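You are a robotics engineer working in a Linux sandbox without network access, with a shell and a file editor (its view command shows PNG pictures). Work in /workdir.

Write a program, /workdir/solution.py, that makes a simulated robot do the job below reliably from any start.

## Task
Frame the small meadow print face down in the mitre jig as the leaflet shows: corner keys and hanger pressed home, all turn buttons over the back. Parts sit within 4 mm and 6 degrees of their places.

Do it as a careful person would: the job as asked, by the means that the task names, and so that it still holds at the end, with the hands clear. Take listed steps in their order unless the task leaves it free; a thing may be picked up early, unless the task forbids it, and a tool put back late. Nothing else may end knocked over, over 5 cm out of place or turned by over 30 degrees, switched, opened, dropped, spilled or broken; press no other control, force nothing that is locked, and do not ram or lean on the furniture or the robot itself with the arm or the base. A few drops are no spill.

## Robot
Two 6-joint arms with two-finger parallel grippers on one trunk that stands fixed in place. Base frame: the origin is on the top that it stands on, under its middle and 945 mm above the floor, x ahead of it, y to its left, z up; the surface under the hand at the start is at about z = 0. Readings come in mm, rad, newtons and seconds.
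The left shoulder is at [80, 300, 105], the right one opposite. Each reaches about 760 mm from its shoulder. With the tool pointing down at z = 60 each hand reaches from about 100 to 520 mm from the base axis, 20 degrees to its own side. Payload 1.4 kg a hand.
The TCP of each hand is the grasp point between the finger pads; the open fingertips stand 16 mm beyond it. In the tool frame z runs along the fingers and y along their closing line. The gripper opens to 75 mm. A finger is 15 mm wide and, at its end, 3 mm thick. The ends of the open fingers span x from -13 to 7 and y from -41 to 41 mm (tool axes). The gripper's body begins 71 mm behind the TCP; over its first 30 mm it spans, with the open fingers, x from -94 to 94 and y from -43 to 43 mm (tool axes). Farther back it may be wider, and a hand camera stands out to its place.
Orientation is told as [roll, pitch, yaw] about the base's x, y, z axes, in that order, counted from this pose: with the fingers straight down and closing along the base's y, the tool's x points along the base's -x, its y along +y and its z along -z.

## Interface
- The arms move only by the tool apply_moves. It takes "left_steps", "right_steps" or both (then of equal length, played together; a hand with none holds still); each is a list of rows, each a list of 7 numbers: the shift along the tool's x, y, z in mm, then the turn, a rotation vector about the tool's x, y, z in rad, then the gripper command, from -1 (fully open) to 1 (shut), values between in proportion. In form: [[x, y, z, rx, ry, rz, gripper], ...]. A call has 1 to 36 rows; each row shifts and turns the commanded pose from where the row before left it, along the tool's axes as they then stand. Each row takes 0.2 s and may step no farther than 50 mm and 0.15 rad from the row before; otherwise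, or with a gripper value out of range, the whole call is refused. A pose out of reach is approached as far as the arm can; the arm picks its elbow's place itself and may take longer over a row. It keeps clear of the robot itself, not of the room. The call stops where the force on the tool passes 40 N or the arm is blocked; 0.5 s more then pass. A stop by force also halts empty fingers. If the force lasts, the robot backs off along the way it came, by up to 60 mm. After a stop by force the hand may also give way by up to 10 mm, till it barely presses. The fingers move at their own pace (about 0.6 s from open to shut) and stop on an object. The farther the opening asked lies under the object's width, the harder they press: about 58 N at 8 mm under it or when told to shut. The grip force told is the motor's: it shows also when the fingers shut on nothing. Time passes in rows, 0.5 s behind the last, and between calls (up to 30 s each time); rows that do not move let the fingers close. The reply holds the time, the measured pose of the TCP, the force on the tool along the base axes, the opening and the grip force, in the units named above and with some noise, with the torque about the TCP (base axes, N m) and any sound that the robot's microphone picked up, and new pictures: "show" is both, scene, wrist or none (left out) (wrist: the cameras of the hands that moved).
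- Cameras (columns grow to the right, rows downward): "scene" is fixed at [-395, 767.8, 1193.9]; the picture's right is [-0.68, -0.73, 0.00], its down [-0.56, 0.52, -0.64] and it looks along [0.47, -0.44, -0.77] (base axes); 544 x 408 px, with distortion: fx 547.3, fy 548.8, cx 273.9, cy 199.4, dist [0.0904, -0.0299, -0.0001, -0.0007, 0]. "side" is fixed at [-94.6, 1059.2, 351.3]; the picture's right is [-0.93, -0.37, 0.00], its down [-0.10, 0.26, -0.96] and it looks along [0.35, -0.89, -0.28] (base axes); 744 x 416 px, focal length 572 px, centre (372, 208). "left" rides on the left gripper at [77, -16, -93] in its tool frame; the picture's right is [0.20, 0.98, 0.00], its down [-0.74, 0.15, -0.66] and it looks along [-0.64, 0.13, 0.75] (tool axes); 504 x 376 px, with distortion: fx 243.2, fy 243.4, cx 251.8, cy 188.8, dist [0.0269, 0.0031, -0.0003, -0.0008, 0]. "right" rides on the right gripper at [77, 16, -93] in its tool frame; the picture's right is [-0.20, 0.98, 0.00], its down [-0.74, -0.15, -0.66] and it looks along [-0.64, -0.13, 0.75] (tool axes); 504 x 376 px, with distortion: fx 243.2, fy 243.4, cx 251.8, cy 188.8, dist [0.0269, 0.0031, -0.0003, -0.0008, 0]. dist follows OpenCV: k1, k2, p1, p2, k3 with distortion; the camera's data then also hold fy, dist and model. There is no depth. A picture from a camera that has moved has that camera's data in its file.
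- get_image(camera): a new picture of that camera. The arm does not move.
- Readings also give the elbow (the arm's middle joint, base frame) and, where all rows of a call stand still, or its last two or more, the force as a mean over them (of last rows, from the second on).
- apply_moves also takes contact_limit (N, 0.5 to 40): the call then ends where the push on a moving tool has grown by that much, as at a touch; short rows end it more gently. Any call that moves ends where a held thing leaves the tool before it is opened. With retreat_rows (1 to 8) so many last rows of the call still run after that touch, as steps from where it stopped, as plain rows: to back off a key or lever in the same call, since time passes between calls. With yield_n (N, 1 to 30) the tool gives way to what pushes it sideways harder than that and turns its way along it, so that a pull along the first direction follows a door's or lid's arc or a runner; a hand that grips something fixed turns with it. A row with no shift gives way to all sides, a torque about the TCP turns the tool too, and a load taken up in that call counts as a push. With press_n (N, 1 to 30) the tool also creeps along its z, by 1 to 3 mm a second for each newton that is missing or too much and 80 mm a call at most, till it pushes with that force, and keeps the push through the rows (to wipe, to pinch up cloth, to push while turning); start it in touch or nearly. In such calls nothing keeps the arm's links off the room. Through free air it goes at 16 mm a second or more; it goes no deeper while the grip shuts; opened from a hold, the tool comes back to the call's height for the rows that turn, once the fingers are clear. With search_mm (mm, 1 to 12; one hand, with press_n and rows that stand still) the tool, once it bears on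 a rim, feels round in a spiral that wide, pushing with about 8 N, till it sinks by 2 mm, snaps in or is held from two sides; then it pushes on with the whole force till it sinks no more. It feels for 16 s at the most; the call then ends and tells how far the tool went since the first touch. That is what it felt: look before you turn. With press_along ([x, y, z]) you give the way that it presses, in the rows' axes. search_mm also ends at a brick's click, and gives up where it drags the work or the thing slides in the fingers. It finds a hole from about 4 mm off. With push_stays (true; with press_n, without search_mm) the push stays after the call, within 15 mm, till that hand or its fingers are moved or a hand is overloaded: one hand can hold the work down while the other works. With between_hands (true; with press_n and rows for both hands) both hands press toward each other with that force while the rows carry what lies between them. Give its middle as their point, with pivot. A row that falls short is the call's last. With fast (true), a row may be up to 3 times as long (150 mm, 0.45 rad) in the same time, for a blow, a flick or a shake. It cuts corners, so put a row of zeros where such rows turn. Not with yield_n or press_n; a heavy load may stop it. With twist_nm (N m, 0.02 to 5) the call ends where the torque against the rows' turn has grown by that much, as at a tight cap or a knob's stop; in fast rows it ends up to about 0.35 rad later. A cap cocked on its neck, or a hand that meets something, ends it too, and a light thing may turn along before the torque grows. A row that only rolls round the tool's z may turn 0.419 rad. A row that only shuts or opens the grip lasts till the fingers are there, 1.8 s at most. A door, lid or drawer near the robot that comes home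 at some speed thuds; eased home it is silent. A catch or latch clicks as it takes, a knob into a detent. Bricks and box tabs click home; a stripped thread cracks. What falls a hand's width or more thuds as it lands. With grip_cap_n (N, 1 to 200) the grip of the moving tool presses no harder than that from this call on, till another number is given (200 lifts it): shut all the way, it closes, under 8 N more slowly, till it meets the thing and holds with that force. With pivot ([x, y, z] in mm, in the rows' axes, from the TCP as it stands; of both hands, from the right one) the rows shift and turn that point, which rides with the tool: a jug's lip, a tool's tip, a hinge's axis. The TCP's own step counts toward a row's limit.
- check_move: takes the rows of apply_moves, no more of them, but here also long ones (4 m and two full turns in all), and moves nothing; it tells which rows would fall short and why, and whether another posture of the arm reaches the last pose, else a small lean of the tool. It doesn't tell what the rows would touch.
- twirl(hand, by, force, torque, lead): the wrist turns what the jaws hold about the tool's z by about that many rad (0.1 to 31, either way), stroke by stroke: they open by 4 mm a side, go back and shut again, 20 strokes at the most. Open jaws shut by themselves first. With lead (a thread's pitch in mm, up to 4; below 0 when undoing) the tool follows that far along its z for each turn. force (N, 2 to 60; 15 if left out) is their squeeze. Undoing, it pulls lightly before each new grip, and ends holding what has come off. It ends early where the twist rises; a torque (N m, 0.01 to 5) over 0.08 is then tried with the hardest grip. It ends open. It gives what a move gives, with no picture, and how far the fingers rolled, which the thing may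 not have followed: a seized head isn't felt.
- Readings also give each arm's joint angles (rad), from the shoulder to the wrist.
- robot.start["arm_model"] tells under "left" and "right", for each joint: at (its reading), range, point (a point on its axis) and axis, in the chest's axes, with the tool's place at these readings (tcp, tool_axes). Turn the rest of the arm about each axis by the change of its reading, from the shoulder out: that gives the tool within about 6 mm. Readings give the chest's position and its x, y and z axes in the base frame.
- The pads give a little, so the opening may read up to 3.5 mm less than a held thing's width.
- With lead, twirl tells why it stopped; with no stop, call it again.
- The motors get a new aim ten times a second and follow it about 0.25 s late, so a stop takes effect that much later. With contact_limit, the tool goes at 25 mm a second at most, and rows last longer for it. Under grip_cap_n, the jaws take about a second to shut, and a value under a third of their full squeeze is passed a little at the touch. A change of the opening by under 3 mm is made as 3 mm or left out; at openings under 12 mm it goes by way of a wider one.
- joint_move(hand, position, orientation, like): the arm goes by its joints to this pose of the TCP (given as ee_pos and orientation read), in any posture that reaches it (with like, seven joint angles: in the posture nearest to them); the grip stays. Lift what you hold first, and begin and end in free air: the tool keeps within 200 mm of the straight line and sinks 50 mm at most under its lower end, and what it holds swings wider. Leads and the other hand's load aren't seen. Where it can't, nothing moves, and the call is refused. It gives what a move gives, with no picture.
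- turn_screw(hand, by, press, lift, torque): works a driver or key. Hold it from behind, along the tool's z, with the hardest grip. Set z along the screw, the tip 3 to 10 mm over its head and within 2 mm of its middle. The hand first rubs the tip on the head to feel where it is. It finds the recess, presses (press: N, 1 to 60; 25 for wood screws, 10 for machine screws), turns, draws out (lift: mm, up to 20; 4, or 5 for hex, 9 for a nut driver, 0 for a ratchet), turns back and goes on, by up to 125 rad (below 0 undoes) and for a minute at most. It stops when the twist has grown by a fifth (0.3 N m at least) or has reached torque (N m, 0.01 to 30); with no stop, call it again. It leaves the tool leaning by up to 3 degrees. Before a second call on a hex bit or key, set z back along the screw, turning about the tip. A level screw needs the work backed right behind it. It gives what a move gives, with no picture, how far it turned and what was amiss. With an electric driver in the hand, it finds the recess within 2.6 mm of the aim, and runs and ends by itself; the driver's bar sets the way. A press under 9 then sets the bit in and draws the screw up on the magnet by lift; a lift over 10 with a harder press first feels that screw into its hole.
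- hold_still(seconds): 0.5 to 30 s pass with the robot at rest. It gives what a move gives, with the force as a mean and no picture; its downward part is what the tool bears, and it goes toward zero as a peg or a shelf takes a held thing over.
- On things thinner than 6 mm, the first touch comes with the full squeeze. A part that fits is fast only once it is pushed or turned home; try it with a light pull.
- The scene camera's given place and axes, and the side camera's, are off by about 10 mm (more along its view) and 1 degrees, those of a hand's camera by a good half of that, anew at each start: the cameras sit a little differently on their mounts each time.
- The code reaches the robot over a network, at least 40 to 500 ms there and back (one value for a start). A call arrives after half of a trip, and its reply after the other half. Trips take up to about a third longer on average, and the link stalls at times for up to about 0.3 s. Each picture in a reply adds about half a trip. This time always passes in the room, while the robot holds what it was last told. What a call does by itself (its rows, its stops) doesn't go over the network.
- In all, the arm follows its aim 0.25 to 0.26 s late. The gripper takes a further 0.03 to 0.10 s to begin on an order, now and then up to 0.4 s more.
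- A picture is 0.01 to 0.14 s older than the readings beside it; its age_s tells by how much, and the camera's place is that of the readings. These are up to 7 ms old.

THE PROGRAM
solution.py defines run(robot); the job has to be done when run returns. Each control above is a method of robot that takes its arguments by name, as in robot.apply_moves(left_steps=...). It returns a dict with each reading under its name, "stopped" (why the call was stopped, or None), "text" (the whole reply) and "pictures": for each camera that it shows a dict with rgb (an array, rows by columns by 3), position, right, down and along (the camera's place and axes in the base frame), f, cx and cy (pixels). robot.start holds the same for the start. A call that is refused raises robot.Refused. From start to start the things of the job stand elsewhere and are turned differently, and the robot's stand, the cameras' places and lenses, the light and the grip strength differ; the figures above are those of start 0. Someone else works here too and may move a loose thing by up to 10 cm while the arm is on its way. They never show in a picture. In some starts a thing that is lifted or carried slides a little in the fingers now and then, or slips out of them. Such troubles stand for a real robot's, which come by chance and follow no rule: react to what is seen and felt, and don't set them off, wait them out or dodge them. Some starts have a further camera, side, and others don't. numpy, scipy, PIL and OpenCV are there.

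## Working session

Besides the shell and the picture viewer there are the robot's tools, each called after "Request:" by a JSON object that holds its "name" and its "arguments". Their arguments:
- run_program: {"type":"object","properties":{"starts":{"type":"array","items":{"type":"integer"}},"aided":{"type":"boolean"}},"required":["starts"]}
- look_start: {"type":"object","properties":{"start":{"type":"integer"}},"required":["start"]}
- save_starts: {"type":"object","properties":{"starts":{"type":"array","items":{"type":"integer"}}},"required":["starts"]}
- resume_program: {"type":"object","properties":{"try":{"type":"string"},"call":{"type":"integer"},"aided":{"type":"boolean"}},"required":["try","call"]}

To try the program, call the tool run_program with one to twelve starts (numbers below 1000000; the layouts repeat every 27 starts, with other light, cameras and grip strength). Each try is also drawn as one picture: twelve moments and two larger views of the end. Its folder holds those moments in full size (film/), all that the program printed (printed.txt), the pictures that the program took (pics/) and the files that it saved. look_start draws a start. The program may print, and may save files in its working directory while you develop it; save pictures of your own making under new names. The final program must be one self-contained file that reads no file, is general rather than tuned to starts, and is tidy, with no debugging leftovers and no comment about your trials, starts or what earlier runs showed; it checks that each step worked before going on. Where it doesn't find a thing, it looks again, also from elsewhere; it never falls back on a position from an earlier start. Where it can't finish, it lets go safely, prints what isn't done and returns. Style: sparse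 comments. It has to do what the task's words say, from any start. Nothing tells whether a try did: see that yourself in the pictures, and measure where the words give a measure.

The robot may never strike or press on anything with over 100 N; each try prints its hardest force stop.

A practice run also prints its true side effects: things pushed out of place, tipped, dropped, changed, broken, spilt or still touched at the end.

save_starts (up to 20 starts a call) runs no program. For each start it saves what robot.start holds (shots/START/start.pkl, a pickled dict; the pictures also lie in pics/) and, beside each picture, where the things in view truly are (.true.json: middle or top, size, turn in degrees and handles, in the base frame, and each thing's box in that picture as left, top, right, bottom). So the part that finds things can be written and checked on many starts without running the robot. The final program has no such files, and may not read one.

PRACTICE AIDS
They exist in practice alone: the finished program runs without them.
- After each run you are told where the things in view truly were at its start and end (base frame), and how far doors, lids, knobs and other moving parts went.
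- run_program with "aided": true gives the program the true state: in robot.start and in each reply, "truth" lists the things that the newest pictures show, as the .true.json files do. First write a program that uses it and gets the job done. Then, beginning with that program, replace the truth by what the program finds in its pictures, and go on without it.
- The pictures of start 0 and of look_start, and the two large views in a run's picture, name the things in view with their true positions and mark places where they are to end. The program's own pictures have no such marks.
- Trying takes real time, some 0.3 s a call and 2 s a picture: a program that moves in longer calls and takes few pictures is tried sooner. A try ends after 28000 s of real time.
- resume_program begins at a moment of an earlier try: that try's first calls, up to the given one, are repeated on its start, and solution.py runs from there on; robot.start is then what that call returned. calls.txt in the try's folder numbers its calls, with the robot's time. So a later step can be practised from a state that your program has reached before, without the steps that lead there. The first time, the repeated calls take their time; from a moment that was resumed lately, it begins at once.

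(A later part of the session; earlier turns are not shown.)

```bash
cd /workdir && cat src/a_geometry.py src/c_kinematics.py src/d_models.py src/f_job.py
```

```text
"""Frames the small meadow print face down in the mitre jig, as the leaflet shows.

Lengths are in mm, poses are 4 x 4 matrices in the base frame with z = 0 on the bench.
"""
import itertools
from collections import Counter
from contextlib import suppress

import cv2
import numpy as np
from scipy.spatial import ConvexHull
from scipy.spatial.transform import Rotation

# ---------------------------------------------------------------- geometry

norm = np.linalg.norm
rad = np.radians
DOWN = np.diag([-1., 1., -1.])
UP = np.array([0., 0., 1.])


class Failed(Exception):
    """A step did not work."""


def rot(v):
    return cv2.Rodrigues(np.array(v, float))[0]


def rotvec(R):
    return Rotation.from_matrix(R).as_rotvec()


def pose(p=(0, 0, 0), R=np.eye(3)):
    T = np.eye(4)
    T[:3, :3], T[:3, 3] = R, p
    return T


def inv(T):
    return pose(-T[:3, :3].T @ T[:3, 3], T[:3, :3].T)


def app(T, X):
    return np.asarray(X, float) @ T[:3, :3].T + T[:3, 3]


def twist(v):
    return pose(v[:3], rot(v[3:]))


def untwist(T):
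    return np.r_[T[:3, 3], rotvec(T[:3, :3])]


def shift(x=0., y=0., z=0.):
    return pose((x, y, z))


def turn(x=0., y=0., z=0.):
    """Turns by these degrees about x, then y, then z."""
    return pose(R=rot([0, 0, rad(z)]) @ rot([0, rad(y), 0]) @ rot([rad(x), 0, 0]))


def flat(x, y, z=0., yaw=0.):
    return shift(x, y, z) @ turn(z=yaw)


def yaw_of(T):
    return np.degrees(np.arctan2(T[1, 0], T[0, 0]))


def wrap(a, period=360.):
    return (a + period / 2) % period - period / 2


def downward(p, yaw=0., pitch=0., roll=0.):
    """Tool pose with the fingers down; pitch swings them away from the camera's side."""
    return pose(p) @ turn(roll, -pitch, yaw) @ pose(R=DOWN)


def blend(A, B, t):
    return pose(A[:3, 3] + t * (B[:3, 3] - A[:3, 3]), A[:3, :3] @ rot(t * rotvec(A[:3, :3].T @ B[:3, :3])))


def apart(A, B):
    """Distance and angle in degrees between two poses."""
    c = (np.trace(A[:3, :3].T @ B[:3, :3]) - 1) / 2
    return norm(A[:3, 3] - B[:3, 3]), np.degrees(np.arccos(np.clip(c, -1, 1)))


def ramp(x, a, b):
    return np.clip((x - a) / (b - a), 0, 1)


def robust_fit(fun, x, scale, prior, iters=3, weights=1.):
    """Gauss-Newton with Cauchy weights and a prior around zero; gives x, residuals, information."""
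    for _ in range(iters):
        r = fun(x)
        J = np.stack([(fun(x + e) - r) / 1e-4 for e in np.eye(len(x)) * 1e-4], 1)
        w = weights / (1 + (r / scale) ** 2)
        H = J.T @ (J * w[:, None])
        x = x - np.linalg.solve(H + np.diag(1 / prior ** 2), J.T @ (w * r) + x / prior ** 2)
    return x, fun(x), H


# ---------------------------------------------------------------- kinematics

UPPER, FORE, BEND = 264., np.hypot(245, 60), np.arctan2(60, 245)
WRIST_TO_TCP = np.array([44., 0., 166.3])
LOW = np.array([-2.4, -1.45, .5, -1.5, -1.5, -2.03])
HIGH = np.array([2.4, 2., 2.95, 1.5, 1.5, 2.03])


def joints_for(side, T):
    """Joint angles of an ideal arm at a tool pose; None beyond its reach."""
    R = T[:3, :3]
    w = T[:3, 3] - R @ WRIST_TO_TCP - [60, 300 * side, 105]
    azimuth = np.arctan2(w[1], w[0])
    R = rot([0, 0, -azimuth]) @ R
    swing, pitch = np.arcsin(np.clip(R[1, 2], -1, 1)), np.arctan2(R[0, 2], -R[2, 2])
    M = (rot([0, -pitch, 0]) @ rot([swing, 0, 0]) @ DOWN).T @ R
    r, h = np.hypot(w[0], w[1]) - 20 - 74 * np.sin(pitch), w[2] + 74 * np.cos(pitch)
    c = (UPPER ** 2 + r * r + h * h - FORE ** 2) / (2 * UPPER * np.hypot(r, h))
    if abs(c) > 1:
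        return None
    shoulder = np.arctan2(r, h) - np.arccos(c)
    elbow = np.arctan2(r - UPPER * np.sin(shoulder), h - UPPER * np.cos(shoulder)) + BEND - shoulder
    return np.array([azimuth, shoulder, elbow, np.pi - pitch - shoulder - elbow, swing, np.arctan2(M[1, 0], M[0, 0])])


def chain(side, q):
    """Tool pose of an ideal arm, and a point on and the direction of each joint's axis."""
    Z = rot([0, 0, q[0]])
    foot, f = np.array([60., 300 * side, 105]), q[1] + q[2] - BEND
    shoulder = foot + Z[:, 0] * 20
    elbow = shoulder + UPPER * (Z[:, 0] * np.sin(q[1]) + UP * np.cos(q[1]))
    wrist = elbow + FORE * (Z[:, 0] * np.sin(f) + UP * np.cos(f))
    B = Z @ rot([0, q[1] + q[2] + q[3] - np.pi, 0])
    centre = wrist - 74 * B[:, 2]
    R = B @ rot([q[4], 0, 0]) @ DOWN @ rot([0, 0, q[5]])
    return (pose(centre + R @ WRIST_TO_TCP, R), np.array([foot, shoulder, elbow, wrist, centre, centre]),
            np.array([UP, Z[:, 1], Z[:, 1], Z[:, 1], B[:, 0], R[:, 2]]))


def gravity(side, q):
    T, P, A = chain(side, q)
    places = np.array([P[0], (P[1] + P[2]) / 2, (P[2] + P[3]) / 2, P[3] + .74 * (P[4] - P[3]) + 30 * A[4], P[4],
                       app(T, (-35, 0, -90))])
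    weights = np.triu(np.tile([0, .0144, .0096, .0046, .0039, .0059], (6, 1)))
    lever = weights @ places - weights.sum(1)[:, None] * P
    return lever[:, 0] * A[:, 1] - lever[:, 1] * A[:, 0]


def margin(q):
    """How far a posture is from the joints' limits, and from the wrist's standing over the arm's foot."""
    if q is None:
        return -1.
    radius = 20 + UPPER * np.sin(q[1]) + FORE * np.sin(q[1] + q[2] - BEND) + 74 * np.sin(q[1] + q[2] + q[3])
    return min((q - LOW).min(), (HIGH - q).min(), (radius - 40) / 120)


class Calibration:
    """How the true tool pose follows from the motors: offsets, sag, play, and the arm's and tool's seats."""
    MEAN = np.r_[np.zeros(6), rad([0, .035, .02, .4, .55, 0]), rad([-.14, -.04, -.02, -.03, -.05, -.05]), np.zeros(6),
                 0, 0, .7, 0, 0, 0]
    SPREAD = np.r_[[.05] * 6, rad([.01, .03, .04, .25, .25, .2]), [rad(.03)] * 6,
                   1.5, 1.5, 1.5, .01, .01, 1e-5, .4, .25, .4, .002, .003, .002]

    def __init__(self, side, x=np.zeros(30)):
        self.side, self.x = side, x
        v = self.MEAN + x * self.SPREAD
        self.offset, self.sag, self.play = v[:6], v[6:12], v[12:18]
        self.base, self.tool = pose(R=rot(v[21:24])), twist(v[24:])
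        home = downward((400, 300 * side, 125))
        self.base[:3, 3] = home[:3, 3] + v[18:21] - self.pose(joints_for(side, home))[:3, 3]

    def pose(self, q, way=0., load=None):
        load = gravity(self.side, q) if load is None else load
        return self.base @ chain(self.side, q + self.offset + self.sag * load + self.play * way)[0] @ self.tool

    def joints(self, T, way=0.):
        q = joints_for(self.side, inv(self.base) @ T @ inv(self.tool))
        if q is not None:
            q = q - self.offset - self.play * way
            return q - self.sag * gravity(self.side, q)


def fit_calibration(views, jig, x):
    """Both arms' calibrations and the jig's pose; a view is (side, joints, way, jig in the tool's frame)."""
    loads = [gravity(side, q) for side, q, *_ in views]

    def unpack(x):
        return {1: Calibration(1, x[3:33]), -1: Calibration(-1, x[33:])}, jig @ flat(x[0] * 40, x[1] * 40, 0, x[2] * 8)

    def errors(x):
        arms, J = unpack(x)
        out = []
        for (side, q, way, seen), load in zip(views, loads):
            E = inv(J) @ arms[side].pose(q, way, load) @ seen
            out += [E[:3, 3] / .3, (E - E.T)[[2, 0, 1], [1, 2, 0]] / rad(.16)]
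        return np.concatenate(out)

    x = robust_fit(errors, x, 1e3, np.ones(63), 1)[0]
    x = robust_fit(errors, x, 4., np.ones(63), 2)[0]
    return x, *unpack(x)


# ---------------------------------------------------------------- the kit

JIG_LEVEL = 12.
PLATE_TOP = 5.1
DEPTH, LIP = 22., 8.
LENGTHS = {'short': 178., 'long': 229.}
PIVOTS = {'short': (0.,), 'long': (-40., 40.)}
SIDES = {'right': ('short', flat(0, -99.5, 0, 0)), 'far': ('long', flat(74, 0, 0, 90)),
         'near': ('long', flat(-74, 0, 0, -90)), 'left': ('short', flat(0, 99.5, 0, 180))}
SHEET = 63.5, 89.
THICKNESS = {'glazing': 2., 'mount': 2., 'print': 2., 'foam': 5., 'back': 3.}
RACK_SLOTS = {'print': 72.9, 'glazing': 36.9, 'foam': -.5, 'mount': -35.5, 'back': -71.8}
CORNERS = [flat(a * 74.6, b * 100.1, 0, -45 * a * b) for a in (1, -1) for b in (1, -1)]


def jig_shape():
    """Origin on the jig's floor, x along its arrow."""
    plate = (-58.6, 58.6, -84.05, 84.05)
    shape = Shape().add('blue', *prism(rect(*plate), 0, 1.6), ring(rect(*plate, 3.3), PLATE_TOP))
    for a, b in itertools.product((1, -1), repeat=2):
        for r in (a * 89.5, a * 103.5, b * 70, b * 129), (a * 44.5, a * 89.5, b * 115, b * 129):
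            shape.add('blue', *prism(rect(*r), 0, 6.8), ring(rect(*r, 3.2), 10))
    for part in [(29.1, 0), (-3.4, 29.3), (-3.4, -29.3)], rect(-29.05, -3.4, -9.85, 9.85):
        shape.add('yellow', *prism(part, PLATE_TOP, PLATE_TOP + .1))
    return shape


def mitred(kind, y0, y1):
    half = LENGTHS[kind] / 2 - 15
    return [(y0 - half, y0), (half - y0, y0), (half - y1, y1), (y1 - half, y1)]


def moulding_shape(kind, buttons=True):
    """Origin under its middle, y towards the rebate."""
    shape = Shape().add('wood', *prism(mitred(kind, -15, 9), 0, DEPTH)).add('wood', *prism(mitred(kind, 9, 15), 0, LIP))
    for x in PIVOTS[kind] if buttons else ():
        shape.join(BUTTON, shift(x, 2, DEPTH))
    return shape


def key_shape():
    """Origin under its middle, x along it."""
    shape = Shape()
    for a in (1, -1):
        shape.add('brass', ring([(0, -1.9), (a * 8.7, -4.1), (a * 8.7, 4.1), (0, 1.9)], 0),
                  *prism([(0, -3.05), (a * 9.94, -5.44), (a * 9.94, 5.44), (0, 3.05)], 3, 16))
    return shape


def sheet_shape(name):
    """Origin in the middle of its face, x towards its top, z through it to its back."""
    w, h = SHEET
    parts = [(-w, w, -h, h)] if name != 'mount' else [(-w, w, 66, h), (-w, w, -h, -66), (41.3, w, -66, 66), (-w, -41.3, -66, 66)]
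    shape = Shape()
    for part in parts:
        shape.add(name, *prism(rect(*part), 0, THICKNESS[name]))
    return shape


def in_rack(name):
    return pose((0, RACK_SLOTS[name] + THICKNESS[name] / 2, 6 + SHEET[0]), np.array([[0., -1, 0], [0, 0, -1], [1, 0, 0]]))


JIG = jig_shape()
BUTTON = Shape().add('brass', *prism(rect(-4.5, 20, -4.9, 4.9), 0, 2)).add('brass', *prism(rect(8, 20, -1.5, 1.5), 2, 12))
MOULDINGS = {kind: moulding_shape(kind) for kind in LENGTHS}
LEAFLET = Shape().add('paper', *[[(x, -210, 5.5), (x, 210, 5.5), (x + 149, 210, 263.5), (x + 149, -210, 263.5)] for x in (0, .2)])
KEY = key_shape()
KEY_SLOT = Shape()
for end in 10.2, -10.2:
    KEY_SLOT.add('slot', *prism([(0, -3.4), (end, -5.75), (end, 5.75), (0, 3.4)], DEPTH, DEPTH + .1))
HOLDER = Shape().add('holder', *prism(rect(-60, 60, -94.5, 94.5), 0, 26))
SHEETS = {name: sheet_shape(name) for name in THICKNESS}
POST, POST_AT = Shape().add('metal', *prism(circle(3.87), 4.9, 5)), 22.
HANGER = Shape().add('brass', *prism(circle(9.05), 0, 9)).add('brass', *prism(rect(6, 27.9, -7.7, 7.7), 0, 2))
HANGER.add('hole', *prism(circle(4.2), 9, 9.05)).add('hole', *prism(circle(3.95, 19.8), 2, 2.05))


# ---------------------------------------------------------------- the job

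class Station:
    """The robot, the jig and what stands around them."""

    def __init__(self, robot):
        self.robot, self.reply, self.calibrated, self.snapped = robot, robot.start, False, False
        self.random = np.random.default_rng(0)
        self.left, self.right = Arm(self, 'left'), Arm(self, 'right')
        self.arms = self.left, self.right
        room = np.eye(4)
        self.obstacles = {'bench': box(room, -300, 900, -1200, 1200, -100, 0), 'wall': box(room, 640, 900, -1200, 1200, 0, 900),
                          'leaflet': box(room, 430, 640, -330, 380, 0, 150), 'unseen': box(room, 230, 640, -700, 700, 0, 135)}

    def call(self, name, **arguments):
        reply = getattr(self.robot, name)(**arguments)
        self.snapped |= 'snap' in (reply.get('heard') or '')
        if 'left_ee_pos' in reply:
            self.reply = reply
            for arm in self.arms:
                arm.update(reply)
        return reply

    def look(self, arm):
        return arm.look()

    def spot_jig(self, pic):
        """The jig's fit in a picture, starting from its arrow, which points away from the robot."""
        best = None
        for blob in pic.blobs('yellow', 120):
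            P = pic.on_level(blob, JIG_LEVEL + PLATE_TOP)
            middle = P.mean(0)
            around = pic.read('blue', middle + np.array(ring(circle(45), 0)))
            if (around > .5).sum() < 9:
                continue
            for yaw in range(-80, 81, 20):
                T = flat(middle[0], middle[1], JIG_LEVEL, yaw)
                probes = app(T, ring([(22, 0), (3, 18), (3, -18), (-22, 0), (-12, 20), (-12, -20), (22, 17), (22, -17)], PLATE_TOP))
                if np.nansum((pic.read('yellow', probes) - .5) * np.repeat([1, -1], 4)) > 2.4:
                    fit = Fit([pic], JIG, T, [20, 20, 25, 6, 6, 10], (25, 16, 10, 6, 3, 2))
                    best = fit if best is None or fit.count > best.count else best
        return best if best and best.share > .6 and best.count > 150 else None

    def find_jig(self):
        for arm in self.arms:
            arm.lift(50)
        for arm in self.arms:
            arm.park()
        for y, arm in itertools.product((60, -60, 180), self.arms):
            fit = self.spot_jig(arm.view((300, y * arm.side, 0), 360, -60 * arm.side, 15))
            if fit:
                return flat(*fit.T[:2, 3], JIG_LEVEL, yaw_of(fit.T))
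        raise Failed('the jig was not found')

    def set_jig(self, J):
        self.jig = J
        self.obstacles['jig'] = box(J, -108, 108, -135, 135, -JIG_LEVEL, 0)
        self.obstacles['plate'] = box(J, -58, 58, -84, 84, 0, PLATE_TOP)
        for a, b in itertools.product((1, -1), repeat=2):
            self.obstacles[f'side block {a} {b}'] = box(J, a * 90, a * 104, b * 70, b * 129, 0, 10)
            self.obstacles[f'end block {a} {b}'] = box(J, a * 45, a * 104, b * 115, b * 129, 0, 10)
        self.set_leaflet(J @ shift(125, 0, -JIG_LEVEL), 260)

    def set_leaflet(self, T, half):
        self.obstacles['leaflet'] = box(T @ turn(y=30), -5, 200, -half, half, 0, 310)

    def find_leaflet(self, pics):
        starts = [self.jig @ shift(138, y, -JIG_LEVEL) for y in (0, 28, -28, 56, -56)]
        fit = best_fit(pics, LEAFLET.among(starts[0], [(JIG, self.jig)]), starts, [10, 20, 0, 0, 0, 3], (25, 16, 10, 6, 3, 2), .6)
        say('leaflet', fit.share, tw(inv(self.jig) @ fit.T))
        if fit.share > .42:
            self.set_leaflet(fit.T, 212)

    def calibration_poses(self, arm, count):
        """Well spread views of the jig."""
        poses = []
        for _ in range(3000):
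            heading, tilt, roll, distance = self.random.uniform((-115, -15, -25, 185), (115, 50, 25, 260))
            T = arm.viewpoint(self.jig[:3, 3], distance, arm.heading_to(self.jig[:3, 3]) + heading, tilt, roll)
            if margin(arm.joints(T)) > .1 and arm.room(T) > 25:
                poses.append(T)
            if len(poses) == 150:
                break
        if len(poses) < count:
            raise Failed(f'the {arm.name} arm has no room over the jig')
        Q = np.array([arm.joints(T) for T in poses]) * [3, 2, 2, 1.5, 1.5, 1]
        chosen = [int(norm(Q - Q.mean(0), axis=1).argmin())]
        while len(chosen) < count:
            chosen.append(int(norm(Q[:, None] - Q[chosen], axis=2).min(1).argmax()))
        return [poses[i] for i in sorted(chosen, key=lambda i: Q[i, 5])]

    def calibrate(self):
        """Learns where each camera sits and how each arm's readings err, from views of the jig."""
        rough = self.find_jig()
        self.set_jig(rough)
        self.obstacles['unseen'] = box(rough, -70, 340, -800, -165, -JIG_LEVEL, 123)
        self.obstacles['low'] = box(np.eye(4), 0, 640, -700, 750, 0, 30)
        views, pics, x = [], [], np.zeros(63)
        for arm in self.arms:
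            arm.other.park()
            shots = []
            for i, T in enumerate(self.calibration_poses(arm, 9)):
                arm.gap = (OPEN, 45)[i % 2]
                arm.travel(T)
                shots.append((arm.look(), arm.q, arm.way))
            arm.mount, share = fit_mount([s[0] for s in shots], arm.side)
            for pic, q, way in shots:
                pic = Picture(pic.data, arm.mount, pic.opening, arm.cal.pose(q, way) @ arm.mount)
                fit = self.spot_jig(pic)
                if fit:
                    views.append((arm.side, q, way, arm.mount @ inv(pic.T) @ fit.T))
                    pics.append(pic)
            if share < .5 or sum(v[0] == arm.side for v in views) < 5:
                raise Failed(f'the {arm.name} camera could not be calibrated')
            for _ in range(2):
                x, cals, J = fit_calibration(views, rough, x)
            self.left.cal, self.right.cal = cals[1], cals[-1]
            self.set_jig(J)
            arm.gap = OPEN
            arm.park()
        for pic, (*_, seen) in zip(pics, views):
            pic.T = self.jig @ inv(seen) @ pic.mount
        self.find_leaflet(pics)
        self.calibrated = True
```

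```bash
cd /workdir && cat src/e_arm.py src/z_dev.py
```

```text
# ---------------------------------------------------------------- moving an arm

FRICTION = np.array([4.2, 15, 6, 7.5, 7.5, 7]) / 1000
SCATTER = np.array([1.2, 3, 6, 4, 2, 2]) / 1000
OPEN = 75.
FEET = np.array([(60, y + dy, 28, 48) for y in (300, -300) for dy in range(-72, 73, 24)] + [(60, y, 98, 68) for y in (300, -300)], float)


class Slipped(Failed):
    """The held thing left the fingers."""


class Blocked(Failed):
    """No way to a pose was found."""


class Short(Failed):
    """An arm fell short of a pose."""


def box(T, x0, x1, y0, y1, z0, z1):
    """An obstacle: the pose of its middle, inverted, and its half sizes."""
    low, high = np.array([x0, y0, z0]), np.array([x1, y1, z1])
    return inv(T @ pose((low + high) / 2)), abs(high - low) / 2


def box_gaps(balls, boxes):
    """Least distance from balls (x, y, z, radius) to each box."""
    M, half = np.array([b[0] for b in boxes]), np.array([b[1] for b in boxes])
    d = abs(balls[:, :3] @ M[:, :3, :3].transpose(0, 2, 1) + M[:, None, :3, 3]) - half[:, None]
    return (norm(np.maximum(d, 0), axis=2) + np.minimum(d.max(2), 0) - balls[:, 3]).min(1)


def ball_gap(a, b):
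    return (norm(a[:, None, :3] - b[None, :, :3], axis=2) - a[:, 3:] - b[:, 3]).min()


def beads(points, radius, step):
    """Balls along a polyline."""
    points = np.array(points, float)
    P = np.vstack([np.linspace(a, b, int(norm(b - a) / step) + 2) for a, b in zip(points, points[1:])])
    return np.c_[P, np.full(len(P), radius)]


def moved(T, balls):
    return np.c_[app(T, balls[:, :3]), balls[:, 3]]


FINGER_BALLS = np.vstack([
    beads([(4, 1.5, -58), (4, 1.5, 14.5), (-5, 1.5, 14.5), (-35, 2, -14), (-62, 2, -39), (-92, 2, -53), (-92, 2, -68)], 1.5, 11),
    beads([(4, 3, 3), (4, 7, -14), (4, 23, -52), (4, 23, -66), (-92, 23, -66), (-92, 23, -53), (-62, 16, -39), (-35, 7, -14)], 1.5, 14)])
LINKS, UPPER_ARM = slice(-14, None), slice(-5, -1)


class Arm:
    def __init__(self, job, name):
        self.job, self.name, self.side = job, name, 1 if name == 'left' else -1
        self.cal, self.mount = Calibration(self.side), nominal_mount(self.side)
        self.fix, self.way, self.droop, self.q = np.eye(4), np.zeros(6), np.zeros(6), None
        self.gap, self.load, self.hold = OPEN, None, np.eye(4)
        self.update(job.robot.start)
        self.aim, self.aim_known = self.read, False
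        self.body = np.array([(x, y, -82, 24) for x in (-72, -40, -8) for y in (-22, 22)] +
                             [(-44, 0, -118, 34), (80, -16 * self.side, -107, 29), (30, -8 * self.side, -120, 18)], float)
        self.parked = np.array([.85 * self.side, -.55, 1.85, 1.35, 0, 0])
        self.parked_balls = np.array([ball for ball in self.balls(self.parked) if ball[3] > 2])

    def update(self, reply):
        self.read = pose(reply[self.name + '_ee_pos'], Rotation.from_euler('xyz', reply[self.name + '_orientation']).as_matrix() @ DOWN)
        q = joints_for(self.side, self.read)
        if self.q is not None:
            self.way = np.clip(self.way + (q - self.q) / .0024, -1, 1)
        self.q, self.opening = q, reply[self.name + '_opening']
        self.force = np.array(reply[self.name + '_contact_force'])

    @property
    def T(self):
        return self.fix @ self.cal.pose(self.q, self.way)

    @property
    def other(self):
        return self.job.right if self.side > 0 else self.job.left

    def joints(self, T, way=0.):
        return self.cal.joints(inv(self.fix) @ T, way)

    # clearance

    def hand_balls(self, gap=None):
        fingers = FINGER_BALLS + [0, (self.gap if gap is None else gap) / 2, 0, 0]
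        return np.vstack([fingers, fingers * [1, -1, 1, 1], self.body])

    def balls(self, q, gap=None, loaded=True):
        T, P, A = chain(self.side, q + self.cal.offset)
        links = [[(*P[4], 36), (*(P[4] + 62 * A[4]), 44), (*((P[3] + P[4]) / 2 + 58 * A[4]), 34)],
                 np.c_[np.linspace(P[3], P[2], 6), [40, 36, 36, 40, 45, 50]], np.c_[np.linspace(P[2], P[1], 5), [45, 44, 43, 43, 45]]]
        hand = self.hand_balls(gap)
        if loaded and self.load:
            hand = np.vstack([hand, moved(self.hold, self.load.kind.balls)])
        return moved(self.fix @ self.cal.base, np.vstack([moved(T, hand)] + links))

    def clearance(self, q, gap=None, skip=(), other=True):
        """Least distance from the arm and its load to the room, the mast and the other arm, as it is or else parked."""
        if q is None:
            return -np.inf
        B, skip = self.balls(q, gap), (*skip, self.load)
        least = min(box_gaps(B[:-1], [b for name, b in self.job.obstacles.items() if name not in skip]).min(),
                    (norm(B[:, :2], axis=1) - B[:, 3]).min() - 55, ball_gap(B[:LINKS.start], np.vstack([FEET, B[UPPER_ARM]])))
        return min(least, ball_gap(B, self.other.balls(self.other.q)) - 10 if other else ball_gap(B, self.other.parked_balls) - 35)

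    def room(self, T, gap=None, skip=(), other=False):
        return self.clearance(self.joints(T), gap, skip, other)

    # rows

    def send(self, aims, gap=None):
        """Plays these commanded poses."""
        self.gap = self.gap if gap is None else gap
        grip = float(np.clip(1 - 2 * self.gap / OPEN, -1, 1))
        path = [self.aim]
        for aim in aims:
            distance, angle = apart(path[-1], aim)
            n, last = int(max(distance / 45, angle / 8)) + 1, path[-1]
            path += [blend(last, aim, (i + 1) / n) for i in range(n)]
        rows = [[*map(float, untwist(inv(a) @ b)), grip] for a, b in zip(path, path[1:])]
        for i in range(0, len(rows), 36):
            lead = self.aim @ inv(self.read)
            reply = self.job.call('apply_moves', **{self.name + '_steps': rows[i:i + 36]})
            if reply['stopped'] or any('reach' in key for key in reply):
                self.aim, self.aim_known = self.read if reply['stopped'] or i else lead @ self.read, False
                if 'left the tool' in (reply['stopped'] or ''):
                    raise Slipped(f'something slipped out of the {self.name} hand')
                raise Short(f"the {self.name} arm was stopped: {reply['stopped'] or 'out of reach'}")
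        self.aim = path[-1]

    def aim_at(self, q):
        return chain(self.side, np.clip(q, LOW - .03, HIGH + .03))[0]

    def lag(self):
        """How far each joint's command leads it, beyond what holds it against gravity."""
        return joints_for(self.side, self.aim) - self.q - self.droop

    def follow(self, qs, learn=True):
        """Goes through these joint angles, leading each joint by its friction."""
        lead, aims, first, last = np.clip(self.lag() / FRICTION, -1, 1), [], self.q, self.q
        for q in qs:
            lead = np.clip(lead + (q - last) / .002, -1, 1)
            aims.append(self.aim_at(q + self.droop + lead * FRICTION))
            last = q
        self.send(aims + aims[-1:])
        if learn:
            self.droop = self.droop + .4 * (abs(self.q - first) > .015) * np.clip(self.lag() - lead * FRICTION, -.02, .02)

    def settle(self, T, across=.5, height=.8, angle=.8, point=(0, 0, TIP), tries=14, way=UP):
        """Brings a point of the tool to its place in small steps, by the joints that are likeliest to get it there."""
        weights = np.diag(1 / np.r_[across, across, height, [rad(angle)] * 3])
        weights[:2, 2] = -way[:2] / way[2] / across
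        for _ in range(tries):
            now = self.T
            e = weights @ np.r_[app(T, point) - app(now, point), rotvec(T[:3, :3] @ now[:3, :3].T)]
            if max(norm(e[:2]), abs(e[2]), norm(e[3:])) < 1:
                return True
            ideal, P, A = chain(self.side, self.q + self.cal.offset)
            J = weights @ np.c_[np.cross(A, app(ideal, point) - P), A].T
            options = []
            for used in list(itertools.product((False, True), repeat=6))[1:]:
                dq = np.zeros(6)
                dq[list(used)] = np.linalg.lstsq(J[:, used], e, rcond=None)[0]
                scatter = np.minimum(SCATTER, .4 * SCATTER + .4 * abs(dq)) * used
                options.append((norm(e - J @ dq) ** 2 + norm(J * scatter) ** 2, dq))
            dq = min(options, key=lambda o: o[0])[1]
            lag, sign = self.lag(), np.sign(dq)
            lag = np.where(dq == 0, lag, sign * np.clip(lag * sign, .8 * FRICTION, FRICTION + .02))
            self.send([self.aim_at(self.q + self.droop + lag + dq)] * 2)
        return False

    def dip(self, T, point, rise, depth):
        """Lowers a point of the tool through its place at T by the shoulder alone, while friction holds the other joints."""
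        q, shoulder = self.joints(T), np.eye(6)[1]
        _, P, A = chain(self.side, q + self.cal.offset)
        way = np.cross(A[1], app(T, point) - P[1])
        start = self.fix @ self.cal.pose(q + shoulder * rise / way[2])
        self.move(start, 8)
        n = _S['calls']  # DEV
        self.settle(start, .35, 1.6, 1, point, 18, way)
        e = app(self.T, point) - app(T, point); say('dip', _S['calls'] - n, e - way * e[2] / way[2], e[2]); q0 = self.q  # DEV
        angle = (app(T, point)[2] - depth - app(self.T, point)[2]) / way[2] + FRICTION[1]
        rest = self.q + self.droop + self.lag() / 2
        self.send([self.aim_at(rest + shoulder * (angle - self.lag()[1] / 2) * t) for t in (0, .4, .7, 1, 1)])
        e = app(self.T, point) - app(T, point); say('dipped', e - way * e[2] / way[2], e[2], (self.q - q0) * 1000, self.force)  # DEV

    def wiggle(self, T, radius, turns=2, start=None):
        """Circles on the way to a pose, so that friction holds neither the joints nor a part that is being set in."""
        angles = np.arange(8 * turns + 3) * np.pi / 4
        radii = radius * np.minimum(1, np.minimum(angles + .8, angles[-1] - angles) / 2.3)
        centres = [T if start is None else blend(start, T, t) for t in ramp(angles, 0, angles[-8])]
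        qs = [self.joints(shift(r * np.cos(a), r * np.sin(a)) @ centre) for r, a, centre in zip(radii, angles, centres)]
        if min(map(margin, qs)) < -.03:
            return self.move(T)
        self.send([self.aim_at(q + self.droop) for q in qs])

    def line(self, T, step=25., start=None):
        start = self.T if start is None else start
        distance, angle = apart(start, T)
        n = int(max(distance / step, angle / min(6, step / 2))) + 1
        return [self.joints(blend(start, T, (i + 1) / n)) for i in range(n)]

    def move(self, T, step=15.):
        """Straight to a pose, without looking for obstacles."""
        qs = self.line(T, step)
        if min(map(margin, qs)) < -.03:
            raise Failed(f'the {self.name} arm cannot reach')
        self.follow(qs)

    def over(self, T, height):
        """The pose so much higher and, beside the arm's foot, a little away from it."""
        out = T[:2, 3] - [60, 300 * self.side]
        return shift(*out / norm(out) * .45 * height * ramp(norm(out), 175, 135), height) @ T

    def above(self, T, height):
        """The same, leaning forward where the arm is at its end."""
        heading = rad(self.heading_to(T[:3, 3]))
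        for lean in range(0, 50, 4):
            goal = pose(self.over(T, height)[:3, 3], rot(rad(lean) * np.array([np.sin(heading), -np.cos(heading), 0])) @ T[:3, :3])
            if margin(self.joints(goal)) > .01:
                return goal
        raise Failed(f'the {self.name} arm cannot rise')

    def lift(self, height, step=15.):
        first = self.over(self.T, min(height, 25))
        if height > 25 and margin(self.joints(first)) > 0:
            return self.follow(self.line(first, step) + self.line(self.above(self.T, height), step, first))
        return self.move(self.above(self.T, height), step)

    def fingers(self, gap):
        self.send([self.aim] * 3, gap)

    def push(self, force):
        """Bears down till something snaps home or the force is reached, and comes back."""
        start, depth = self.aim, 0.
        while not self.job.snapped and self.force[2] < force and depth < 85:
            depth += np.clip((force - self.force[2]) / 1.2, 3, 12)
            self.send([shift(z=-depth) @ start] * 3)
            say('push', depth, self.force, app(self.T, (0, 0, TIP)), self.job.snapped)
        self.send([shift(z=-depth * t) @ start for t in (.7, .4, .1)])

    def renew_aim(self):
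        """A stop or a push leaves the commanded pose unknown; this sets it anew, in free air."""
        if not self.aim_known:
            angles = Rotation.from_matrix(self.read[:3, :3] @ DOWN).as_euler('xyz')
            aim = self.read
            with suppress(self.job.robot.Refused):
                self.job.call('joint_move', hand=self.name, position=aim[:3, 3].tolist(), orientation=angles.tolist(),
                              like=self.job.reply[self.name + '_joint angles'])
                self.aim, self.aim_known = aim, True

    # planning

    def between(self, a, b):
        n = int(max(abs(b - a).max() / .09, apart(chain(self.side, a)[0], chain(self.side, b)[0])[0] / 28)) + 1
        return [a + (b - a) * (i + 1) / n for i in range(n)]

    def route(self, goal, skip=()):
        """Legs of joint angles that lead to the goal, clear of everything."""
        start = self.q
        ends, spare = [self.clearance(q, skip=skip) for q in (start, goal)], min(-.035, margin(start) - .02)
        if ends[1] < 0 or margin(goal) < 0:
            raise Failed(f'the {self.name} arm has no room at its goal')
        near = [chain(self.side, q)[0][:3, 3] for q in (start, goal)]

        def free(qs):
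            for q in qs:
                if margin(q) < spare:
                    return False
                p = chain(self.side, q)[0][:3, 3]
                if self.clearance(q, skip=skip) < min([18] + [e - 3 + .15 * norm(p - at) for e, at in zip(ends, near)]):
                    return False
            return True

        def shortened(path):
            path, corners = [q for a, b in zip(path, path[1:]) for q in [a, *self.between(a, b)[1:-1:2]]] + path[-1:], [0]
            while corners[-1] < len(path) - 1:
                i = corners[-1]
                corners.append(next(j for j in range(len(path) - 1, i, -1) if j == i + 1 or free(self.between(path[i], path[j]))))
            return [path[i] for i in corners]

        line = self.line(self.fix @ self.cal.pose(goal))
        if free(line) and abs(np.diff([start] + line, axis=0)).max() < .3:
            return [line]
        if free(self.between(start, goal)):
            return [self.between(start, goal)]
        trees = [(start, None)], [(goal, None)]
        for i in range(1500):
            spread = .15 + i / 400
            target = np.clip(start + (goal - start) * self.job.random.random() +
                             self.job.random.normal(0, spread, 6) * [1, .8, .8, 1, .6, 1], LOW + .12, HIGH - .12)
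            joined = []
            for tree in trees:
                node = min(tree, key=lambda n: norm(n[0] - target))
                if free(self.between(node[0], target)[::-1]):
                    tree.append((target, node))
                    joined.append(tree[-1])
            if len(joined) == 2:
                path = []
                for node in joined[0], joined[1][1]:
                    path.reverse()
                    while node:
                        path.append(node[0])
                        node = node[1]
                path = shortened(shortened(path)[::-1])[::-1]
                return [self.between(a, b) for a, b in zip(path, path[1:])]
        raise Blocked(f'the {self.name} arm finds no way')

    def travel(self, T, skip=()):
        if apart(self.T, T)[0] > 90 and margin(self.cal.joints(T)) > 0:
            self.fix = np.eye(4)
        if self.other.in_way(self, T):
            self.other.park()
        try:
            self.go(self.joints(T), skip)
        except Blocked:
            if self.other.load is not None:
                raise
            self.other.park()
            self.go(self.joints(T), skip)

    def go(self, q, skip=()):
        for last in False, False, True:
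            try:
                self.renew_aim()
                for leg in self.route(q, skip):
                    self.follow(leg)
                return
            except Short:
                if last:
                    raise

    def in_way(self, mover, T):
        if self.load is not None or margin(mover.joints(T)) < 0:
            return False
        return ball_gap(mover.balls(mover.joints(T)), self.balls(self.q)) < 80

    def park(self):
        if abs(self.q - self.parked).max() > .1:
            self.go(self.parked)

    # looking

    def look(self):
        self.send([self.aim])
        data = self.job.call('get_image', camera=self.name)['pictures'][self.name]
        pic = Picture(data, self.mount, self.opening, self.T @ self.mount)
        pic.data, self.picture = data, pic
        pic.hide(np.vstack([self.balls(self.q)[LINKS], self.other.balls(self.other.q, loaded=False)]))
        return pic

    def viewpoint(self, target, distance, heading, tilt, roll=0., ahead=20.):
        """Tool pose whose camera has the target this far off, in the free part of its picture."""
        R = downward((0, 0, 0), heading, tilt, roll)[:3, :3]
        ray = R @ np.array([-np.sin(rad(ahead)), .06 * self.side, np.cos(rad(ahead))])
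        return pose(np.asarray(target) - ray * distance - R @ self.mount[:3, 3], R)

    def heading_to(self, p):
        return np.degrees(np.arctan2(p[1] - 300 * self.side, p[0] - 60))

    def view(self, target, distance, heading=None, tilt=0., ahead=20.):
        """Goes to the nearest possible viewpoint to the one asked for, and takes a picture."""
        self.gap = self.gap if self.load else OPEN
        heading = self.heading_to(target) if heading is None else heading
        options = itertools.product((0, 15, -15, 30, -30, 50, -50, 75, -75, 105, -105, 180), (0, -15, 10, 20, 32, 45),
                                    (0, 25, 55, 90), (0, -12, 12))
        for dh, dt, dd, da in sorted(options, key=lambda o: abs(o[0]) + 2 * abs(o[1]) + .7 * o[2] + 1.5 * abs(o[3])):
            T = self.viewpoint(target, distance + dd, heading + dh, tilt + dt, 0, ahead + da)
            if margin(self.joints(T)) > .03 and self.room(T, other=self.other.load is not None) > 14:
                self.travel(T)
                return self.job.look(self)
        raise Failed(f'the {self.name} arm cannot look there')


# ---------------------------------------------------------------- development harness
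import pickle, glob, os, io, traceback, time as _time
np.set_printoptions(precision=2, suppress=True, linewidth=170)
_log = open('log.txt', 'w', buffering=1)
_S = dict(calls=0, pics=0, job=None)
def say(*a): print(f"[{_S['calls']} p{_S['pics']}]", *[round(x, 2) if isinstance(x, float) else x for x in a], file=_log)
def tw(T): return untwist(T) * [1, 1, 1, 57.3, 57.3, 57.3]
class _Proxy:
    def __init__(s, r): s.r = r; s.start = r.start; s.Refused = r.Refused
    def __getattr__(s, n):
        f = getattr(s.r, n)
        def g(**k):
            _S['calls'] += 1
            try: r = f(**k)
            except s.Refused as e:
                say('REFUSED', n, e); raise
            odd = {a: b for a, b in r.items() if b and not any(w in a for w in ('ee_pos', 'orientation', 'force', 'torque', 'opening', 'joint', 'elbow', 'chest', 'text', 'time', 'pictures', 'truth'))}
            if odd: say('ODD', n, {a: b for a, b in k.items() if 'steps' not in a}, str(odd)[:400])
            return r
        return g
_look = Arm.look
def _logged_look(self):
    pic = _look(self); _S['pics'] += 1
    if _S['pics'] > _S.get('most', 999): raise RuntimeError('too many pictures')
    d = dict(pic.data); d['rgb'] = cv2.imencode('.png', d['rgb'])[1]
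    with open('pics.pkl', 'ab') as f: pickle.dump((_S['pics'], self.side, d, pic.mount, pic.opening, pic.T, self.q, self.way), f)
    return pic
Arm.look = _logged_look
class _Keep:
    def __init__(s, data): s.data = data
class _P(pickle.Pickler):
    def persistent_id(s, o):
        if isinstance(o, _Proxy): return 'robot'
        if isinstance(o, type) and globals().get(o.__name__) is o and o.__module__ == _P.__module__: return o.__name__
        if isinstance(o, Kind): return ('kind', o.name)
def checkpoint(job, name):
    job.call('hold_still', seconds=.5)
    for a in job.arms: a.picture = _Keep(a.picture.data)
    with open(f"ck_{job.reply['time']:.1f}.pkl", 'wb') as f: _P(f).dump((job, _S['calls']))
    say('CHECKPOINT', name, 't', job.reply['time'])
def restore(robot):
    def load(p):
        u = pickle.Unpickler(open(p, 'rb')); u.persistent_load = lambda k: robot if k == 'robot' else KINDS[k[1]] if isinstance(k, tuple) else globals().get(k)
        return u.load()
    if 'FROM' in globals():
        job, n = load('/workdir/runs/' + FROM); job.call('hold_still', seconds=.5)
        for a in job.arms: a.aim, a.aim_known = a.read, False
        return job
    for p in sorted(glob.glob("/workdir/runs/*/ck_*.pkl"))[::-1]:
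        if abs(float(p.split('ck_')[1][:-4]) - robot.start['time']) > 2.5: continue
        job, n = load(p)
        if 'left_ee_pos' not in robot.start or norm(np.array(job.reply['left_ee_pos']) - robot.start['left_ee_pos']) + norm(np.array(job.reply['right_ee_pos']) - robot.start['right_ee_pos']) < 2:
            _S['calls'] = n; say('restored', p); return job
    raise RuntimeError('no checkpoint at %s' % robot.start['time'])
def dev_run(robot, cls, body):
    robot = _Proxy(robot); t = _time.time(); c = _time.process_time()
    job = restore(robot) if robot.start['time'] > 0 else cls(robot)
    _S['job'] = job
    try: body(job)
    except Exception:
        say(traceback.format_exc()); print(traceback.format_exc().strip().split(chr(10))[-1][-100:])
    say('END real', _time.time() - t, 'cpu', _time.process_time() - c)
```

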